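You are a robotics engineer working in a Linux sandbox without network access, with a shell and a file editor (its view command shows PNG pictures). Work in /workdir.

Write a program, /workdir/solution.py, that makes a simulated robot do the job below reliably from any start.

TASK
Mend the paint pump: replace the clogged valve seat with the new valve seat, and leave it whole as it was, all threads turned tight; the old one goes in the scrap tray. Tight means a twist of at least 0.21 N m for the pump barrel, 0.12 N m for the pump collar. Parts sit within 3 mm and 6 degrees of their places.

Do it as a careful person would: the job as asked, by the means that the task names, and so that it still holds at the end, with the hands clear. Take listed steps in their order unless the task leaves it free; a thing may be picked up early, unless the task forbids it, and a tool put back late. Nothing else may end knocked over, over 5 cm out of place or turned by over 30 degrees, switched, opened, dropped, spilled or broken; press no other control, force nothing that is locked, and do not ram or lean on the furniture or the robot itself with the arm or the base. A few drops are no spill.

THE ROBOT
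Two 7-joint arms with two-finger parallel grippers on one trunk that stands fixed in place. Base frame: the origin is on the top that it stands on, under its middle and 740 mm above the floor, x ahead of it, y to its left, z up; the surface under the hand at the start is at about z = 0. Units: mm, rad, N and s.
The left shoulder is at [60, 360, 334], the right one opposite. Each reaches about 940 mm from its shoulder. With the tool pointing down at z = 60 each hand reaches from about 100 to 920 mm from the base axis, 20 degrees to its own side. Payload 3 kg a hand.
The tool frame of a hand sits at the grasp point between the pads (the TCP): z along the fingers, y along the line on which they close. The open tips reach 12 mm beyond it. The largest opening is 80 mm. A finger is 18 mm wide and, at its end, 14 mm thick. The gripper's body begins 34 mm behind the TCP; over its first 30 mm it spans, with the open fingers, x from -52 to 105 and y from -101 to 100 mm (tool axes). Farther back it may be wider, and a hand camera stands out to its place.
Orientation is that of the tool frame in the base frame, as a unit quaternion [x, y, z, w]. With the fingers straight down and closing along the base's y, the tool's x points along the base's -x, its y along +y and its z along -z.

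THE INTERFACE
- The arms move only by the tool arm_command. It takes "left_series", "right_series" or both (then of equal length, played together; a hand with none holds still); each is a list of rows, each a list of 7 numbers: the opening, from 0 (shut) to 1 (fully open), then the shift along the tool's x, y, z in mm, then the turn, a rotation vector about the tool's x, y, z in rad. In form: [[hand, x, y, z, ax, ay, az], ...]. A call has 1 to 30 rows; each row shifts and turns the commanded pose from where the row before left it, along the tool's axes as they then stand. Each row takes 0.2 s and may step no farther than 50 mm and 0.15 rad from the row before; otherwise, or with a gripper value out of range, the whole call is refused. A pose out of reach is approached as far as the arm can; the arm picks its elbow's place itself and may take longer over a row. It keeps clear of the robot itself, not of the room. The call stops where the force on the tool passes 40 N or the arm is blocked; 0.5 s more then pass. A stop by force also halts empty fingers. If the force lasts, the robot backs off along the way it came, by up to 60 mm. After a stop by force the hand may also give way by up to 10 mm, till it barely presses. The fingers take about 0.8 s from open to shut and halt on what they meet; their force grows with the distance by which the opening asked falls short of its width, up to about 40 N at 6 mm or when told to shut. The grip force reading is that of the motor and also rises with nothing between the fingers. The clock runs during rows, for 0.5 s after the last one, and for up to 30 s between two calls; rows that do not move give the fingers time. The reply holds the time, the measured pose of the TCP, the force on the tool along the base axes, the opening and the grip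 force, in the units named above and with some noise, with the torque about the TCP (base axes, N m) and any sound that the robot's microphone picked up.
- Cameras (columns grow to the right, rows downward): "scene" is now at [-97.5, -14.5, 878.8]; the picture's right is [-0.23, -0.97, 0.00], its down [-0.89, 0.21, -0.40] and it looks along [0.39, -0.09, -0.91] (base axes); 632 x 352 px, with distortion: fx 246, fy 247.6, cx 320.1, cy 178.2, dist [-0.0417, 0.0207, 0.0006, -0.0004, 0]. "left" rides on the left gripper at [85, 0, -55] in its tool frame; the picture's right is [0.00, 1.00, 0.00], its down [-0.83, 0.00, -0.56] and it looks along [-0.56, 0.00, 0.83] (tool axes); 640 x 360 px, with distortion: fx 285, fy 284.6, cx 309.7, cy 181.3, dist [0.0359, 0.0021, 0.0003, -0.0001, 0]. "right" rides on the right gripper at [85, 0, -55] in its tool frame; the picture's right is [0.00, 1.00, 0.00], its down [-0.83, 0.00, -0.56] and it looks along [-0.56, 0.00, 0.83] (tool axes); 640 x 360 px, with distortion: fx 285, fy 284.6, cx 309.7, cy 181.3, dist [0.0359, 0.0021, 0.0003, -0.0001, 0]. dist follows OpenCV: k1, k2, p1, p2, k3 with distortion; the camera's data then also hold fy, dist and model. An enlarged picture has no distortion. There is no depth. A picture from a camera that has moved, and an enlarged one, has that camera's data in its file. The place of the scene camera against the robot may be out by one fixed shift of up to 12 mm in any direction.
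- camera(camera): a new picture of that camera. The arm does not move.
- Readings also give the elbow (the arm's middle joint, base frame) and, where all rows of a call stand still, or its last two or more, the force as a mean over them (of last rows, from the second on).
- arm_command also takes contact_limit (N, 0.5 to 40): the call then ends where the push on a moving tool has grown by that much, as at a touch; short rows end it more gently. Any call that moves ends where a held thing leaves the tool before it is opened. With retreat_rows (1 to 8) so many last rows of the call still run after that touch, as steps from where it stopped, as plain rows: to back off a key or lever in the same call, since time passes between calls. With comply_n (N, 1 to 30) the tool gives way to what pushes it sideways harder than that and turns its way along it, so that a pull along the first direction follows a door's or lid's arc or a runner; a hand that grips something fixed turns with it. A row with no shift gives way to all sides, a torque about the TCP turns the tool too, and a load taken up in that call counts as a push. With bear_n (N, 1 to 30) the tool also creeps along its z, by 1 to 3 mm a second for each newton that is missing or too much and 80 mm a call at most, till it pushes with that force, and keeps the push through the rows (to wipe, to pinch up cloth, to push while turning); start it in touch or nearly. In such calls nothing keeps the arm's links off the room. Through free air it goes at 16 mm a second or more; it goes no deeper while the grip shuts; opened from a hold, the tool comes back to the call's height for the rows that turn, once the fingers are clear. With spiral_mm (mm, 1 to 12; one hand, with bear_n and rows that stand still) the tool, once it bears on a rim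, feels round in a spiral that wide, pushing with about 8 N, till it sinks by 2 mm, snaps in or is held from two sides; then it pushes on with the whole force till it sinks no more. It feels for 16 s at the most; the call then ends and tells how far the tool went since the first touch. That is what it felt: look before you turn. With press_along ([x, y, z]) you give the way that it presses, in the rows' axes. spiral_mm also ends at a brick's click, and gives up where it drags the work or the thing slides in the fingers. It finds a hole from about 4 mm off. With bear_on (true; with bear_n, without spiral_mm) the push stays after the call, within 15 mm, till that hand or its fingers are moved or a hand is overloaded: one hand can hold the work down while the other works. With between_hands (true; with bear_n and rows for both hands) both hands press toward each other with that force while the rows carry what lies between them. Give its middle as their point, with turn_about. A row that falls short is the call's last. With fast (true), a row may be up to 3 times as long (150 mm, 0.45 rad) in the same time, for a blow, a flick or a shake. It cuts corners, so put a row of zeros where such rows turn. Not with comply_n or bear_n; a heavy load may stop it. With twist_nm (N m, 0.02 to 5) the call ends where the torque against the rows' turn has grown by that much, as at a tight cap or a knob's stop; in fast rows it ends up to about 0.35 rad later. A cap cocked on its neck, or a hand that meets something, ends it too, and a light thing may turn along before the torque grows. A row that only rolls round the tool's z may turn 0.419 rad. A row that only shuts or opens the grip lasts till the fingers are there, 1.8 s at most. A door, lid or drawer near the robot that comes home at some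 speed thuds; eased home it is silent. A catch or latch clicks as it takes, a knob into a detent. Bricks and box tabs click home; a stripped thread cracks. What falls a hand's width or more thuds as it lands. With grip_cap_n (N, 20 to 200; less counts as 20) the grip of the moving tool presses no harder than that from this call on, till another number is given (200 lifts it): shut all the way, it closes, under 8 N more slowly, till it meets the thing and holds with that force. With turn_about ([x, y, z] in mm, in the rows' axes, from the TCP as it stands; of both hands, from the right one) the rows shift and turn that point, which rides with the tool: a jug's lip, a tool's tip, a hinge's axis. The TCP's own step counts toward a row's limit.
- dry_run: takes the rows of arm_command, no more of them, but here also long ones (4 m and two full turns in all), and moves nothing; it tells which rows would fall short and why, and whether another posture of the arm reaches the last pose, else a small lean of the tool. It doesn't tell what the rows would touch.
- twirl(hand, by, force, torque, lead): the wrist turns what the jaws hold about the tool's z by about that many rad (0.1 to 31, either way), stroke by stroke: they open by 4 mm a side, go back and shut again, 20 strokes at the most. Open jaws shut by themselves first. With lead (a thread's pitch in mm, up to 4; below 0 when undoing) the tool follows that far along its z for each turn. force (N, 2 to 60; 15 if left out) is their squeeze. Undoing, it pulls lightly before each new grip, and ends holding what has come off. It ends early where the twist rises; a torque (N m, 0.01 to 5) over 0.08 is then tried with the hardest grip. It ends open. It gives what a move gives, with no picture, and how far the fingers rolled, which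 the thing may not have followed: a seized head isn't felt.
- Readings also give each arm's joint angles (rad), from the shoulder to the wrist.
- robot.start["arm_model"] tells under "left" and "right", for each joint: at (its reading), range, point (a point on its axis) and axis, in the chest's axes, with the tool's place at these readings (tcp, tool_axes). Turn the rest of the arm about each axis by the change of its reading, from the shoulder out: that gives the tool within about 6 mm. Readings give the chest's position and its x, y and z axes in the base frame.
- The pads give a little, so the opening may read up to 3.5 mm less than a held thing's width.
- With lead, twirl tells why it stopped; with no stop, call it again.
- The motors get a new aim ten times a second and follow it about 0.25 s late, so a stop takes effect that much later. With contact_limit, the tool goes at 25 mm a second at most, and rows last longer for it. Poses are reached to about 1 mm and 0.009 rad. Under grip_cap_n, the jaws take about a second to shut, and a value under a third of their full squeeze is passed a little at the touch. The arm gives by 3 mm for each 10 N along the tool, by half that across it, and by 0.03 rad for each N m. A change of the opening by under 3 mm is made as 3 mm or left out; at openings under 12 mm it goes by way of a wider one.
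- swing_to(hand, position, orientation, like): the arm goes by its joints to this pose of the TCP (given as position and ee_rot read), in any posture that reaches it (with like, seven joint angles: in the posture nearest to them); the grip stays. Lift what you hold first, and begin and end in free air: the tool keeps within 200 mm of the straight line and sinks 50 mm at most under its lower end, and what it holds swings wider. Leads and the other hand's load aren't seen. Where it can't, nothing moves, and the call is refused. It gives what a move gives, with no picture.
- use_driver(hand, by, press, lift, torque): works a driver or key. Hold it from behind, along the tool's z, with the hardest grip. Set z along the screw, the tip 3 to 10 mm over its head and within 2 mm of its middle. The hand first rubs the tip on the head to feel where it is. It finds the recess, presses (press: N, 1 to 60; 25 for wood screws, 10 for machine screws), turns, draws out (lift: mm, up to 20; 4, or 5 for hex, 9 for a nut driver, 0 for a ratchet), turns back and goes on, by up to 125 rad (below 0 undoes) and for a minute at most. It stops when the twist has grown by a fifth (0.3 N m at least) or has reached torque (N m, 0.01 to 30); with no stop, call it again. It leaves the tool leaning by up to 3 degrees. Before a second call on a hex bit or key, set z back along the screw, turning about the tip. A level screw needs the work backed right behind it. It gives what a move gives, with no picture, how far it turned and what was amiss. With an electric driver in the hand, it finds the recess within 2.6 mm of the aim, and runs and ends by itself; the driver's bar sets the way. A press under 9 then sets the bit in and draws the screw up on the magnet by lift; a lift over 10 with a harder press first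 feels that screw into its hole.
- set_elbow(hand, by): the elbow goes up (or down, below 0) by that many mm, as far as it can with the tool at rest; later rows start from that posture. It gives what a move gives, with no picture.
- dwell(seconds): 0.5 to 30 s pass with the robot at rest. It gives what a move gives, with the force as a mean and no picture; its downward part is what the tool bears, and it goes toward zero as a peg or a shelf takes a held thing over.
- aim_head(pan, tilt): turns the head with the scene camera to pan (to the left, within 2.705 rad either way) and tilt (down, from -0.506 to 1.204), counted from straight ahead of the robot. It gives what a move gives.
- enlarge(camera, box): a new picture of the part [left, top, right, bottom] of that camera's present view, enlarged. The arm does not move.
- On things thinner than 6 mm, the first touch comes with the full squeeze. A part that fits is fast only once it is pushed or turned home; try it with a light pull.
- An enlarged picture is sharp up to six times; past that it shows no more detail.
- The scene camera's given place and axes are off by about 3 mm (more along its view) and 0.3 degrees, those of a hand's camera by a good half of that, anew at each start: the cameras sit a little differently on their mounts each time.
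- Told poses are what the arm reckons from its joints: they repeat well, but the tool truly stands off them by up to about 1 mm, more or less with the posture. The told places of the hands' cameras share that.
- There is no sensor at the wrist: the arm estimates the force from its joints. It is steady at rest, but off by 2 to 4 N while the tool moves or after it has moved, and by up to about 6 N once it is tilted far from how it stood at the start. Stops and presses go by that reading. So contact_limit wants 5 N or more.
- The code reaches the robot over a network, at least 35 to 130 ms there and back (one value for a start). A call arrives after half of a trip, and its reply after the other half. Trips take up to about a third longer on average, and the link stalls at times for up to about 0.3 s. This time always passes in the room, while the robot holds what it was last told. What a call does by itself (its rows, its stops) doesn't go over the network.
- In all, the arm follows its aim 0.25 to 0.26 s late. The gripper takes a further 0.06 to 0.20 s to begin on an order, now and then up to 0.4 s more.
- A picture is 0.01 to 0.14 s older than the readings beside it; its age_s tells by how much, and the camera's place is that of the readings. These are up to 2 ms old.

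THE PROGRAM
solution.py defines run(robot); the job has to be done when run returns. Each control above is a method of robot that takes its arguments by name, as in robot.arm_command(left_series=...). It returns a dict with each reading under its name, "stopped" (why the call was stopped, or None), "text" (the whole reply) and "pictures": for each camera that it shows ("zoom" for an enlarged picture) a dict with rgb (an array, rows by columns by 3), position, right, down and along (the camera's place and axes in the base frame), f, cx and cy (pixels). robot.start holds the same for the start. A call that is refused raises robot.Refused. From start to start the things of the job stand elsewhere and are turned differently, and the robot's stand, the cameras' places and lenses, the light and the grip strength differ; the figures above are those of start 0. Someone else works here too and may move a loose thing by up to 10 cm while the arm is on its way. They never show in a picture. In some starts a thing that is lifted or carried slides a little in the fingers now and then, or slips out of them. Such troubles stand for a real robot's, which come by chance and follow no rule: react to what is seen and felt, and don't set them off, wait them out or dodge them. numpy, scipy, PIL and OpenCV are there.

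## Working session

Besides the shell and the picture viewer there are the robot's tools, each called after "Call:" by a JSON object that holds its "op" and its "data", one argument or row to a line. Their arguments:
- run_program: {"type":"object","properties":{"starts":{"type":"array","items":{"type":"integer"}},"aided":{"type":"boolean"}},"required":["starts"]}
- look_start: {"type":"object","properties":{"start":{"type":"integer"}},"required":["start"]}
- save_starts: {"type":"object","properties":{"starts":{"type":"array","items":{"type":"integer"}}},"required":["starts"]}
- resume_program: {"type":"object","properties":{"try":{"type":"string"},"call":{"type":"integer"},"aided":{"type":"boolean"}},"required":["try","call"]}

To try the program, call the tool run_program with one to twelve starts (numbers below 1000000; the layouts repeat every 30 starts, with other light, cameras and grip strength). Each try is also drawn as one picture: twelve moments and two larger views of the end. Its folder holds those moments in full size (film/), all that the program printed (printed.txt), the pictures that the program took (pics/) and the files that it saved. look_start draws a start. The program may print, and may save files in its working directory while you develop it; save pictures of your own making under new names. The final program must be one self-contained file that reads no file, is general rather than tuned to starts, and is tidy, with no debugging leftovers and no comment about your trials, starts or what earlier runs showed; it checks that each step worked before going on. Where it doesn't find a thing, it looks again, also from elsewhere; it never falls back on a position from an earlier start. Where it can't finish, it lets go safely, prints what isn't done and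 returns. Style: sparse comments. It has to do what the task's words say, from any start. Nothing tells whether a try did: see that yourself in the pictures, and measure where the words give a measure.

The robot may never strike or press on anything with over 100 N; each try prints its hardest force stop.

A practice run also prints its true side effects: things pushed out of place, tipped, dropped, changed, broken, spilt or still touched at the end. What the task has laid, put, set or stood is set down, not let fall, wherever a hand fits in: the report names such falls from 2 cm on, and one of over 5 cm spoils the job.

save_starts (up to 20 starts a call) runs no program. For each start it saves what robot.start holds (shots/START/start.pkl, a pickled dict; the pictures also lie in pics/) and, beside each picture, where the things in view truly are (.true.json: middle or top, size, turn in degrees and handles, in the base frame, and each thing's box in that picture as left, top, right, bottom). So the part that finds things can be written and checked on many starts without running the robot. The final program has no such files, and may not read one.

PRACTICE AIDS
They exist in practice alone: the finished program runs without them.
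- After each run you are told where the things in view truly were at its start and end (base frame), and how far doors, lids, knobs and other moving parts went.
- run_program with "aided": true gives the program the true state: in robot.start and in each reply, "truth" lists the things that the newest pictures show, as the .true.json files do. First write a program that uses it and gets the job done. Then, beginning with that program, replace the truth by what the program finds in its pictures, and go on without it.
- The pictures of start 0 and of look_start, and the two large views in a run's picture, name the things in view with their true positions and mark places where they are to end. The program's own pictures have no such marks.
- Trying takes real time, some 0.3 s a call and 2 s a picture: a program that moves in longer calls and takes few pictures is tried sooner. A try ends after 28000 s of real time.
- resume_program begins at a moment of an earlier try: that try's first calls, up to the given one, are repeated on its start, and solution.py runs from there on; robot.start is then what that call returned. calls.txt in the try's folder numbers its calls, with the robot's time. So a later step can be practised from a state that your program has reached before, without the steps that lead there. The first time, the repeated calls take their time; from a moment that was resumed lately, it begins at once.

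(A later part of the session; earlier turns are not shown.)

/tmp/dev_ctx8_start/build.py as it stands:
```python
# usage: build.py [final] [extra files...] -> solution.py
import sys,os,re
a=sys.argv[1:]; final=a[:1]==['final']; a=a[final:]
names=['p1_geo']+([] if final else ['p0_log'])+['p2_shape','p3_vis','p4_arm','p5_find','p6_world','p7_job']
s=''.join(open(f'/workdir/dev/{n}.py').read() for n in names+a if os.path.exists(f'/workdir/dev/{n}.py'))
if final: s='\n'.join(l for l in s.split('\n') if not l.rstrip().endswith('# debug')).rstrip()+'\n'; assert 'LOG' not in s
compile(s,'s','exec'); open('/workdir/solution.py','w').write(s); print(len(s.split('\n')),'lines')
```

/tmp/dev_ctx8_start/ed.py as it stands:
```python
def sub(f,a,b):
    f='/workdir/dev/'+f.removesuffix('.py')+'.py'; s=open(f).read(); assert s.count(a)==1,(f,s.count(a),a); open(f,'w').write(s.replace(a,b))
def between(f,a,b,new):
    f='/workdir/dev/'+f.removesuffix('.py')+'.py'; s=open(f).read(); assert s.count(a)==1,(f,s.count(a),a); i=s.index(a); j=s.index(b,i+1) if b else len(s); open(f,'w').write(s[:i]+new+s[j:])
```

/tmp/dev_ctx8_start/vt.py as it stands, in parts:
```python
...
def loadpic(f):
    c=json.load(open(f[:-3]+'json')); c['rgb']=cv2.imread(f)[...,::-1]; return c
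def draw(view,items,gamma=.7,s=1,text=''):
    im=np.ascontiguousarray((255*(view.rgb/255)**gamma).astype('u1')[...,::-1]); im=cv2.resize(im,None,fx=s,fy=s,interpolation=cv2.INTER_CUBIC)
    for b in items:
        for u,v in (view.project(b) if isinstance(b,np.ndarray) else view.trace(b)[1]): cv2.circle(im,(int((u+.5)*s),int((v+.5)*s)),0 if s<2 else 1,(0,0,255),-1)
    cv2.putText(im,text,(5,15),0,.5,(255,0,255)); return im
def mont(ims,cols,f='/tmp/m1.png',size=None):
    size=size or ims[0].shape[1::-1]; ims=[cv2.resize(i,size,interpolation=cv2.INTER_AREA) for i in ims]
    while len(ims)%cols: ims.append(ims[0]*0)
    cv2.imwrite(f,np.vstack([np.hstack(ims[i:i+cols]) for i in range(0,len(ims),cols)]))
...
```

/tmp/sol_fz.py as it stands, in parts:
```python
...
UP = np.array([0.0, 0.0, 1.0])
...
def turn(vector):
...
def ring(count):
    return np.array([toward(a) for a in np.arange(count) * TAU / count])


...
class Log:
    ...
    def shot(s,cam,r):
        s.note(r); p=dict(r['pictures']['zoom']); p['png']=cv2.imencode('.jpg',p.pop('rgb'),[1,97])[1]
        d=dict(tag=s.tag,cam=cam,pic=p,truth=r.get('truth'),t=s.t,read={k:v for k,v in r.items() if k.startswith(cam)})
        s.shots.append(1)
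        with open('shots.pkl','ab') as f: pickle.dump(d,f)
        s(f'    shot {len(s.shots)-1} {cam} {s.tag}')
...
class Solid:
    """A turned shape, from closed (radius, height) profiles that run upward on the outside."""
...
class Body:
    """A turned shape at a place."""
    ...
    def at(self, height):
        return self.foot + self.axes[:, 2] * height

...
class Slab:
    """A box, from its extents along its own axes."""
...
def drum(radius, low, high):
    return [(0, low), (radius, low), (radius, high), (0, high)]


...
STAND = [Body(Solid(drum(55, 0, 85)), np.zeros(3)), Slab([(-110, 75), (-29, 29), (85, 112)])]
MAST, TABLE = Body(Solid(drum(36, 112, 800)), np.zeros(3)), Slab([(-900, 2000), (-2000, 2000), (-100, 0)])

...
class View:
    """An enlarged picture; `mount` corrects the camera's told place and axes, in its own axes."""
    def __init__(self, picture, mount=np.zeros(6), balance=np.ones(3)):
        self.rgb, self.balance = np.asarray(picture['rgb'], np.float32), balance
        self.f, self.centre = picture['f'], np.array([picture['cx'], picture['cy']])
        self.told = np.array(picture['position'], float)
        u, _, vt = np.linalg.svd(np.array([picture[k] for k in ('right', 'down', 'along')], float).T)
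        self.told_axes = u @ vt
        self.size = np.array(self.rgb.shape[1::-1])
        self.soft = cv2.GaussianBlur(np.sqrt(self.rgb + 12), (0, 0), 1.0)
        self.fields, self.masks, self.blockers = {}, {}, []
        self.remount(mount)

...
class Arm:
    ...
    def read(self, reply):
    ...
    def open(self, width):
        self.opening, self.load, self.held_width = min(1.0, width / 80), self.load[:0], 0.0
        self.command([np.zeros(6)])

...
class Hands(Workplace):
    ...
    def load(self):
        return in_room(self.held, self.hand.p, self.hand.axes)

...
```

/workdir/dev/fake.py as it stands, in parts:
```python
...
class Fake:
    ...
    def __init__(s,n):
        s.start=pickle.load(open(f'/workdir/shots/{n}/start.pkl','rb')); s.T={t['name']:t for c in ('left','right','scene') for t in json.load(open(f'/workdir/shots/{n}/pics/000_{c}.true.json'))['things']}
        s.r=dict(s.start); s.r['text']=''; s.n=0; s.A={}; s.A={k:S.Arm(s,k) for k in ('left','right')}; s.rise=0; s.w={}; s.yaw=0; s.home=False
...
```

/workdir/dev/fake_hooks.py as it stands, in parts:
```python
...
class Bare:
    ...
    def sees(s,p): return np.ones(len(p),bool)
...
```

View /tmp/m1.png

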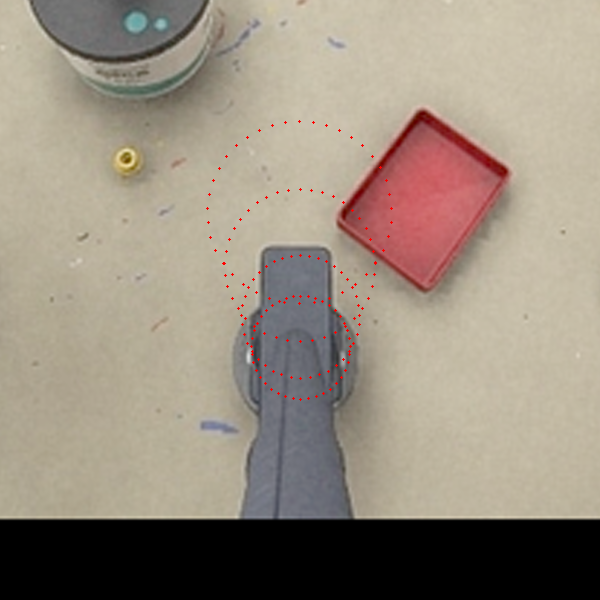

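```bash
cd /workdir; python3 - <<'E'
import pickle,numpy as np
print(np.array([pickle.load(open(f'/workdir/shots/{n}/start.pkl','rb'))['pictures']['scene']['position'] for n in range(20)]).round().T)
exec(open('dev/ed.py').read())
sub('p2_shape',"MAST, TABLE = Body(Solid(drum(36, 112, 800)), np.zeros(3)), Slab([(-900, 2000), (-2000, 2000), (-100, 0)])","MAST = Body(Solid(drum(30, 0, 700)), UP * 112, turn([0, -0.17, 0]))\nTABLE = Slab([(-900, 2000), (-2000, 2000), (-100, 0)])")
E
python3 dev/build.py; cp solution.py /tmp/sol_fz.py; export SOL=/tmp/sol_fz.py OMP_NUM_THREADS=1; timeout 560 python3 dev/fake.py 2 4 6 10 12 14 16 17 18 1 | grep -v ^Done | cut -c1-200; python3 - <<'E'
import cv2,numpy as np
ims=[cv2.imread(f'/workdir/shots/{n}/pics/000_scene.png')[150:,150:480] for n in range(12)]
cv2.imwrite('/tmp/m2.png',np.vstack([np.hstack(ims[i:i+4]) for i in (0,4,8)]))
E
```

```text
[[ -98.  -93.  -90.  -96.  -86.  -96.  -87.  -87.  -93.  -90. -100.  -99.
   -96.  -95.  -93.  -91.  -96.  -96.  -98.  -89.]
 [ -14.    1.   -9.   15.   -8.  -11.   -6.   -2.  -16.  -10.    8.   -5.
    -9.   18.   -4.    9.  -11.  -18.   -7.   -7.]
 [ 879.  881.  884.  880.  888.  879.  886.  887.  883.  884.  876.  877.
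   879.  882.  881.  883.  880.  880.  878.  885.]]
2190 lines
2 ok calls 240 sim 619 cpu 27 strokes l [ 50 150] parking [260 270 0] [30 65] cag r  pop r  old r  new r [315 41 41] pop r [120 0 0] cag r [135 0 0] barrel l [30 65]
4 ok calls 452 sim 938 cpu 37 strokes l [60 40] parking [350 300 0] [60 65] cag r  pop r  old l [345 9 9] new l [240 41 41] pop r  cag r  barrel l [60 65]
6 ok calls 243 sim 621 cpu 25 strokes l [ 60 150] parking [410 270 0] [60 65] cag r  pop r  old r [0 9 9] new r [30 -9 -9] pop r  cag r  barrel l [60 65]
10 ok calls 254 sim 674 cpu 29 strokes l [ 30 140] parking [350 150 0] [50 65] cag r  pop r  old l [240 26 26] new l [285 34 34] pop r  cag r  barrel l [50 65]
12 ok calls 245 sim 635 cpu 20 strokes l [ 60 150] parking [350 300 0] [60 65] cag r  pop r  old l [345 9 9] new r [30 0 0] pop r  cag r  barrel l [60 65]
14 ok calls 333 sim 771 cpu 30 strokes l [60 70] parking [410 270 0] [60 65] cag r  pop r  old l [345 9 9] new r [ 30 -17 -17] pop r  cag r  barrel l [60 65]
16 ok calls 244 sim 641 cpu 26 strokes l [ 50 150] parking [410 120 0] [70 65] cag r  pop r  old l [345 9 9] new r [180 0 0] pop r [120 0 0] cag r [135 0 0] barrel l [70 65]
17 ok calls 241 sim 606 cpu 19 strokes l [ 60 150] parking [350 300 0] [60 65] cag r  pop r  old r [0 9 9] new r [330 0 0] pop r [330 0 0] cag r [330 0 0] barrel l [60 65]
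18 ok calls 249 sim 651 cpu 23 strokes l [ 60 150] parking [350 300 0] [60 65] cag r  pop r  old l [345 9 9] new l [ 90 -26 -26] pop r  cag r  barrel l [60 65]
1 ok calls 239 sim 607 cpu 25 strokes l [ 70 150] parking [290 210 0] [50 65] cag l [45 0 0] pop l [45 0 0] old l [30 0 0] new l [120 -26 -26] pop l  cag l  barrel l [50 65]
```

View /tmp/m2.png

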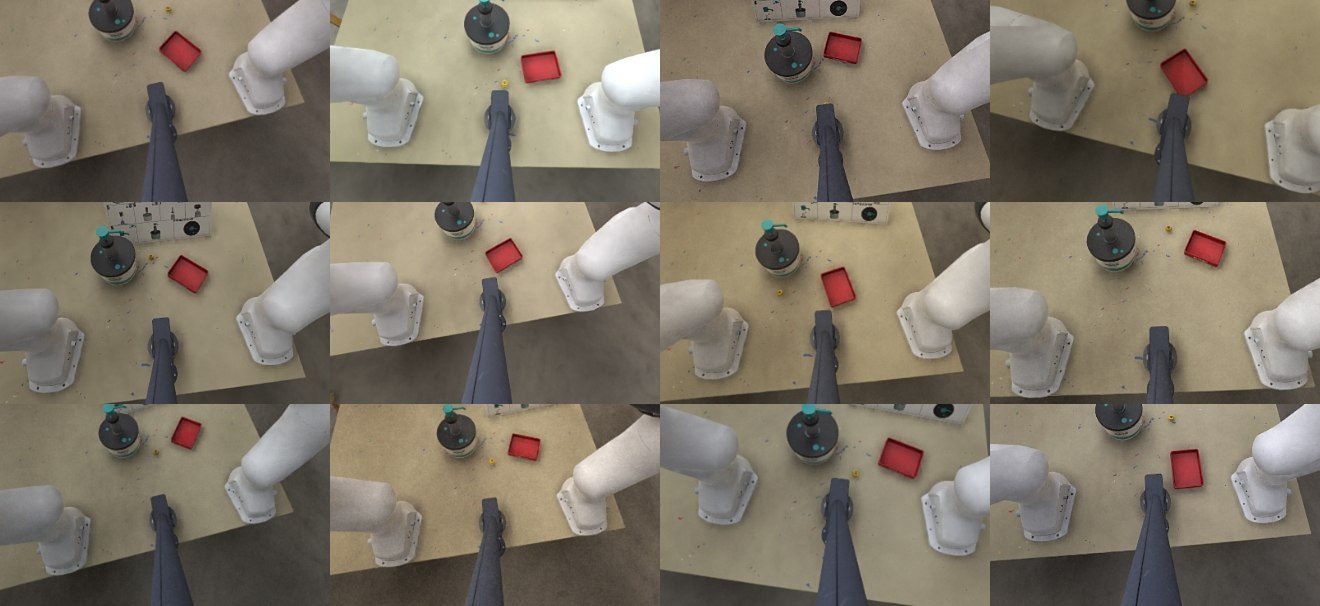

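```bash
cd /workdir; cat > /tmp/a.py <<'E'
exec(open('/workdir/dev/vt.py').read())
C=[]
for n in range(20):
    for c in ('left','right'):
        v=View(loadpic(f'/workdir/shots/{n}/pics/000_{c}.png')); p=MAST.at(80)
        if v.sees(p[None])[0] or v.sees(MAST.at(10)[None])[0]: C.append((v,n,c))
print(len(C)); ims=[]
for v,n,c in C[:6]:
    pts=np.vstack([MAST.at(h)+ring(30)@MAST.axes.T*30 for h in (0,80,160,240)])
    ims.append(draw(v,[pts],text=f'{n} {c} {v.eye.round()}'))
mont(ims,3)
E
rm -f /tmp/m1.png; python3 /tmp/a.py
```

```text
0Traceback (most recent call last):
  File "/tmp/a.py", line 11, in <module>
    mont(ims,3)
    ~~~~^^^^^^^
  File "<string>", line 13, in mont
IndexError: list index out of range
```

View /tmp/m1.png

```text
The path /tmp/m1.png does not exist. Please provide a valid path.
```

```bash
cd /workdir && ls && ls dev && wc -l dev/p*.py solution.py
```

```text
dev
dev_ctx4
pics
runs
shots
solution.py
start0
a1.py
a1base.py
a2.py
build.py
ds.py
e1.py
e10.py
e11.py
e2.py
e3.py
e4.py
e5.py
e6.py
e7.py
e8.py
e9.py
ed.py
fake.py
fake_hooks.py
fuzz.py
fuzzp.py
kin.py
last.sh
lf.sh
lg.sh
lib0.py
mont.py
p0_log.py
p1_geo.py
p2_shape.py
p3_vis.py
p4_arm.py
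p5_find.py
p6_world.py
p7_job.py
st.sh
tight.py
vt.py
x1.py
x2.py
x20.py
x30.py
x31.py
x32.py
    29 dev/p0_log.py
    88 dev/p1_geo.py
   166 dev/p2_shape.py
   220 dev/p3_vis.py
   271 dev/p4_arm.py
   106 dev/p5_find.py
   458 dev/p6_world.py
   851 dev/p7_job.py
  2189 solution.py
  4378 total
```

```bash
cd /workdir && python3 dev/build.py && cp solution.py /tmp/sol_fz.py && (SOL=/tmp/sol_fz.py OMP_NUM_THREADS=1 nohup python3 dev/fuzzp.py lie 200 20 > /tmp/fz_lie.txt 2>&1 &) ; cat dev/p1_geo.py dev/p4_arm.py
```

```text
2190 lines
"""Mend the paint pump: swap the clogged valve seat for the new one.

The barrel comes off with collar, plunger and head still on it. The small parts wait on the
tub's lid while the seat is changed. Lengths are in mm, angles in rad, in the base frame.
"""
from contextlib import suppress
from itertools import chain, islice, product

import cv2
import numpy as np
from scipy.spatial.transform import Rotation

UP = np.array([0.0, 0.0, 1.0])
LEVEL = np.eye(3)
TAU = 2 * np.pi


class Failed(Exception):
    """A step did not work."""


class NoRoom(Failed):
    pass


def norm(v):
    return float(np.linalg.norm(v))


def unit(v):
    return np.asarray(v, float) / norm(v)


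def wrap(angle):
    return (angle + np.pi) % TAU - np.pi


def bearing(v):
    return float(np.arctan2(v[1], v[0]))


def toward(angle):
    return np.array([np.cos(angle), np.sin(angle), 0.0])


def at_height(p, z):
    return np.array([p[0], p[1], z], float)


def turn(vector):
    angle = norm(vector)
    if angle < 1e-12:
        return LEVEL
    x, y, z = np.asarray(vector) / angle
    k = np.array([[0, -z, y], [z, 0, -x], [-y, x, 0]])
    return LEVEL + np.sin(angle) * k + (1 - np.cos(angle)) * k @ k


def turn_vector(rotation):
    return Rotation.from_matrix(rotation).as_rotvec()


def lean(axes):
    return float(np.arccos(np.clip(axes[2, 2], -1, 1)))


def best_first(options):
    return sorted(options, key=lambda option: -option[0])


def grid(*ranges):
    return np.stack(np.meshgrid(*(np.arange(*r) for r in ranges)), -1).reshape(-1, len(ranges))


def disc(radius, step):
    points = step * grid(*[(-int(radius / step), int(radius / step) + 1)] * 2, (0.0, 1))
    return points[np.linalg.norm(points, axis=1) <= radius]


def ring(count):
    return np.array([toward(a) for a in np.arange(count) * TAU / count])


def tool_down(side, tilt=0.0):
    """Tool axes for a hand that leans toward the bearing `side`, its camera on top."""
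    return turn(UP * side) @ np.diag([-1.0, 1.0, -1.0]) @ turn([0, tilt, 0])


HAND = np.vstack([Slab([(-24, 24), (-101, 101), (-100, -34)]).skin(16),
                  Slab([(-52, -28), (-16, 16), (-87, -46)]).skin(14),
                  Slab([(-11, 11), (-22, 22), (-15, 15)], np.array([93, 0, -69]), turn([0, -0.6, 0])).skin(14),
                  Slab([(28, 82), (-12, 12), (-97, -75)]).skin(20)])


def fingers(width, origin=np.zeros(3), axes=LEVEL):
    return [Slab([x, sorted(side * (width / 2 + np.array(y))), z], origin, axes) for side in (1, -1)
            for x, y, z in (((-9, 9), (0, 14), (-12, 12)), ((-10, 10), (4, 28), (-34, -12)))]


def pose_at(p, side, tilt=0.0):
    return np.array([*p[:3], side, tilt], float)


def shifted(pose, shift):
    return pose_at(pose[:3] + shift, *pose[3:])


def backed(pose, distance):
    return shifted(pose, -distance * tool_down(*pose[3:])[:, 2])


class Arm:
    """One arm. A pose is the tool's place, the side its hand leans to, and its tilt."""

    def __init__(self, robot, name):
        self.robot, self.name = robot, name
        model, chest = robot.start['arm_model'][name], np.array(robot.start['chest position'])
        self.zero, self.limits = np.array(model['at']), np.array(model['range'])
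        self.pivots, self.lines = np.array(model['point']) + chest, [unit(a) for a in model['axis']]
        self.tcp, self.tool = np.array(model['tcp']) + chest, np.array(model['tool_axes']).T
        self.base = at_height(self.pivots[0], 0)
        outward = np.sign(self.base[1])
        self.rest = pose_at(self.base + [240, 270 * outward, 450], outward * np.pi / 4)
        self.rest_joints = self.solve(self.rest)
        self.at_rest = self.bulk(self.rest_joints)
        self.opening, self.load, self.held_width = 1.0, np.zeros((0, 3)), 0.0
        self.calm, self.offset = True, np.zeros(3)
        self.read(robot.start)
        self.camera = Camera(robot, name)
        self.camera.take_frame(self.p, self.axes)

    def read(self, reply):
        def get(key):
            return np.array(reply[f'{self.name}_{key}'], float)
        self.axes = Rotation.from_quat(get('ee_rot')).as_matrix()
        self.p = get('position') + self.axes @ self.offset
        self.joints, self.width = get('joint angles'), float(get('grip_width'))
        self.force, self.torque = get('force'), get('ft_torque')
        side = bearing(self.axes[:, 1]) - np.pi / 2
        self.pose = pose_at(self.p, side, np.arctan2(-self.axes[:, 2] @ toward(side), -self.axes[2, 2]))
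        return reply

    def chain(self, joints):
        axes, shift, pivots, lines = LEVEL, np.zeros(3), [], []
        for pivot, line, angle in zip(self.pivots, self.lines, joints - self.zero):
            pivots.append(axes @ pivot + shift)
            lines.append(axes @ line)
            axes = axes @ turn(line * angle)
            shift = pivots[-1] - axes @ pivot
        return axes @ self.tcp + shift, axes @ self.tool, np.array(pivots), np.array(lines)

    def solve(self, pose, seed=None, margin=0.1):
        """Joint angles for a pose, with the elbow up, or None."""
        middle, half = self.limits.mean(1), np.ptp(self.limits, axis=1) / 2
        if seed is None:
            sense, out = np.sign(self.lines[0][2]), bearing(pose[:3] - self.base)
            seed = [sense * out, 0.2, 0, 2.3, 0, 0.7, wrap(sense * (out - pose[3]) - middle[6]) + middle[6]]
        q, goal = np.array(seed, float), tool_down(*pose[3:])
        for _ in range(25):
            p, axes, pivots, lines = self.chain(q)
            miss = np.r_[(pose[:3] - p) / 300, turn_vector(goal @ axes.T)]
            if norm(miss) < 2e-3:
                return q if (np.abs(q - middle) < half - margin).all() and q[3] > 0.9 else None
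            slope = np.vstack([np.cross(lines, p - pivots).T / 300, lines.T])
            ease = -0.1 * ((q - middle) / half) ** 5 - 0.3 * q * (np.arange(7) == 2)
            step = ease + slope.T @ np.linalg.solve(slope @ slope.T + 1e-4 * np.eye(6), miss - slope @ ease)
            q += step * min(1, 0.5 / np.abs(step).max())
        return None

    def links(self, joints):
        """The wrist and the forearm."""
        p, axes, pivots, lines = self.chain(joints)
        flange = np.array([(0, 0, -130), (-50, 0, -140), (0, 0, -170), (0, 0, -212)]) @ axes.T + p
        wrist = pivots[5] + np.outer([0, 80, -55], lines[5])
        forearm = np.linspace(pivots[5], pivots[3], 6)[1:-1]
        return Balls(np.vstack([flange, wrist, forearm]), np.array([52, 45, 52, 52, 60, 53, 52, 68, 68, 68, 68]))

    def bulk(self, joints):
        """The whole arm, as the other one has to keep clear of it."""
        (p, axes, pivots, _), links = self.chain(joints), self.links(joints)
        hand = np.array([(0, -60, -50), (0, 60, -50), (70, 0, -65), (0, 0, -10)]) @ axes.T + p
        return Balls(np.vstack([links.centres, hand, pivots[1:4]]), np.r_[links.radii, 70, 70, 55, 45, 140, 110, 110])

    def hull(self, width):
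        return np.vstack([HAND, *(f.skin(12) for f in fingers(width))])

    def gap(self, pose, joints, hull, obstacles):
        links = self.links(joints)
        points = np.vstack([hull @ tool_down(*pose[3:]).T + pose[:3], links.centres])
        radii = np.r_[np.zeros(len(hull)), links.radii]
        return min((o.gap(points) - radii).min() for o in obstacles)

    def room(self, poses, hull, obstacles, margin=0.15, joints=None):
        """Least clearance over poses that follow one another; very low if one is out of reach."""
        least = np.inf
        for pose in poses:
            joints = self.solve(pose, joints, margin)
            if joints is None:
                return -1000.0
            least = min(least, self.gap(pose, joints, hull, obstacles))
            if least < 0:
                break
        return least

    def sweep(self, a, b):
        """Poses from a to b, swinging round the arm's base."""
        ends = np.array([[norm((p[:3] - self.base)[:2]), bearing(p[:3] - self.base), *p[2:]] for p in (a, b)])
        change = np.abs(ends[1] - ends[0])
        length = norm(change[:3] * [1, ends[:, 0].max(), 1])
        count = int(np.ceil(max(length / 35, norm(change[3:]) / 0.13, 1e-9)))
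        return [pose_at(self.base + r * toward(angle) + UP * z, side, tilt)
                for r, angle, z, side, tilt in np.linspace(*ends, count + 1)[1:]]

    def detours(self, start, goal):
        yield [start, goal]
        for z in range(int(max(start[2], goal[2])) + 20, 470, 45):
            yield [start, *(shifted(p, UP * (z - p[2])) for p in (start, goal)), goal]
        chance = np.random.default_rng(0)
        for _ in range(200):
            ups = [p + np.r_[max(340 - p[2], 0) * chance.uniform() * np.r_[chance.normal(0, 0.35, 2), 1],
                             chance.normal(0, 0.25), -p[4] * chance.uniform()] for p in (start, goal)]
            out = np.mean([bearing(p[:3] - self.base) for p in ups]) + chance.normal(0, 0.4)
            hub = self.base + toward(out) * chance.uniform(330, 600) + UP * chance.uniform(300, 480)
            yield [start, ups[0], pose_at(hub, (start[3] + goal[3]) / 2), ups[1], goal]

    def routes(self, goal, obstacles):
        end = self.solve(goal)
        if end is None:
            return
        hull, start = np.vstack([self.hull(self.width), self.load]), self.pose
        ends = [(p, min(self.gap(p, q, hull, obstacles), 7) - 2) for p, q in ((start, self.joints), (goal, end))]
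        sense = np.sign(self.lines[0][2])
        side = start[3] + sense * (end[0] - self.joints[0] - end[6] + self.joints[6])
        side += wrap(goal[3] - side)
        ways_round = [side] + [s for s in (side - TAU, side + TAU) if abs(s - start[3]) < 5.5]
        for stops in chain(*zip(*(self.detours(start, pose_at(goal, s, goal[4])) for s in ways_round))):
            path, joints = [p for a, b in zip(stops, stops[1:]) for p in self.sweep(a, b)], self.joints
            for pose in path:
                joints = self.solve(pose, joints, margin=0.03)
                need = min(15, *(gap + 0.1 * norm((pose - p)[:2]) for p, gap in ends))
                if joints is None or self.gap(pose, joints, hull, obstacles) < need:
                    break
            else:
                yield path

    def can_follow(self, path):
        p, axes, rows = self.p, self.axes, []
        for pose in path[::-1 - len(path) // 30][::-1]:
            ahead = tool_down(*pose[3:])
            rows.append([self.opening, *map(float, np.r_[(pose[:3] - p) @ axes, turn_vector(axes.T @ ahead)])])
            p, axes = pose[:3], ahead
        text = self.robot.dry_run(**{self.name + '_series': rows})['text']
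        if 'fall short' in text: LOG('DRY', path[-1], text[:200])  # debug
        return 'fall short' not in text

    def command(self, rows, **options):
        series = [[self.opening, *map(float, row)] for row in rows]
        reply = self.read(self.robot.arm_command(**{self.name + '_series': series}, **options))
        LOG.step(self, reply, len(rows), options)  # debug
        self.calm = False
        self.check_grip()
        return reply

    def pause(self):
        if not self.calm:
            self.read(self.robot.dwell(seconds=0.5))
            self.calm = True
            self.check_grip()

    def check_grip(self):
        if self.width < self.held_width - 3:
            self.held_width = 0.0
            raise Failed(f'a part slipped from the {self.name} hand')

    def move(self, *poses, step=40.0, **options):
        """Go through the poses in straight lines; True if the arm was stopped on the way."""
        ahead = [(pose[:3] - axes @ self.offset, axes) for pose in poses for axes in [tool_down(*pose[3:])]]
        for _ in range(len(ahead) + 20):
            p, axes, rows = self.p - self.axes @ self.offset, self.axes, []
            while ahead and len(rows) < 30:
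                shift, spin = ahead[0][0] - p, turn_vector(axes.T @ ahead[0][1])
                count = np.ceil(max(norm(shift) / step, norm(spin) / 0.145, 1e-9) - 1e-6)
                if count <= 1:
                    count, ahead = 1, ahead[1:]
                rows.append(np.r_[shift @ axes, spin] / count)
                p, axes = p + shift / count, axes @ turn(spin / count)
            if self.command(rows, **options)['stopped']:
                return True
            if not ahead:
                break
        return False

    def go(self, *poses, step=40.0):
        if self.move(*poses, step=step) or norm(self.p - poses[-1][:3]) > 12:
            raise Failed(f'the {self.name} arm was held up')

    def nudge(self, shift, step=4.0, **options):
        """Shift the tool without turning it; True if it was stopped on the way."""
        count = int(np.clip(np.ceil(norm(shift) / step), 1, 30))
        return bool(self.command([np.r_[shift @ self.axes / count, 0, 0, 0]] * count, **options)['stopped'])

    def settle(self, pose, within=0.4, point=np.zeros(3)):
        """Bring a point of the tool to where the pose has it."""
        axes = tool_down(*pose[3:])
        for k in range(6):
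            self.pause()
            miss = pose[:3] - self.p + (axes - self.axes) @ point
            if norm(miss) > 4 or norm(turn_vector(self.axes.T @ axes)) > 0.013 + 0.002 * k:
                self.go(pose, step=15)
            elif norm(miss * [1, 1, 0.5]) > within + 0.04 * k:
                self.nudge(0.75 * miss)
            else:
                break

    def travel(self, goal, obstacles):
        """False, with no move, if there is no clear way."""
        path = next(filter(self.can_follow, islice(self.routes(goal, obstacles), 8)), None)
        if path:
            self.go(*path)
            self.settle(goal, 2.5)
        return bool(path)

    def swing_to_rest(self):
        turned = Rotation.from_matrix(tool_down(*self.rest[3:])).as_quat()
        self.read(self.robot.swing_to(hand=self.name, position=self.rest[:3].tolist(), orientation=turned.tolist(),
                                      like=self.rest_joints.tolist()))
        LOG('   tuck', self.name, self.joints, self.p)  # debug

    def open(self, width):
        self.opening, self.load, self.held_width = min(1.0, width / 80), self.load[:0], 0.0
        self.command([np.zeros(6)])

    def shut(self):
        self.opening = 0.0
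        self.command([np.zeros(6)])
        return self.width

    def look(self, point, radius):
        """An enlarged picture round a point."""
        self.pause()
        view = self.camera.enlarge((point - self.p) @ self.axes + self.offset, radius)
        view.blockers = fingers(self.width - 2, self.p, self.axes)
        return view

    def centre_fingers(self):
        """Put the tool's point on the plane about which the open fingers look alike."""
        view = self.look(self.p + 5 * self.axes[:, 2], 45)
        y, z = np.meshgrid(np.arange(3, 17, 0.2) + self.width / 2, np.arange(-2.0, 11))
        face, light = np.dstack([np.full_like(y, 9), y, z]), view.soft.mean(2)

        def symmetry(shift):
            a, b = (np.diff(view.sample(light, self.p + (face * [1, k, 1] + shift) @ self.axes.T)) for k in (1, -1))
            return (a * b).sum() / (norm(a) * norm(b) + 1e-9)

        shift = max(grid((0, 1), (-3, 3, 0.05), (0, 1)), key=symmetry)
        LOG('fingers', self.name, shift[1], symmetry(shift))  # debug
        if symmetry(shift) > 0.6:
            self.offset, self.p = self.offset + shift, self.p + self.axes @ shift
```

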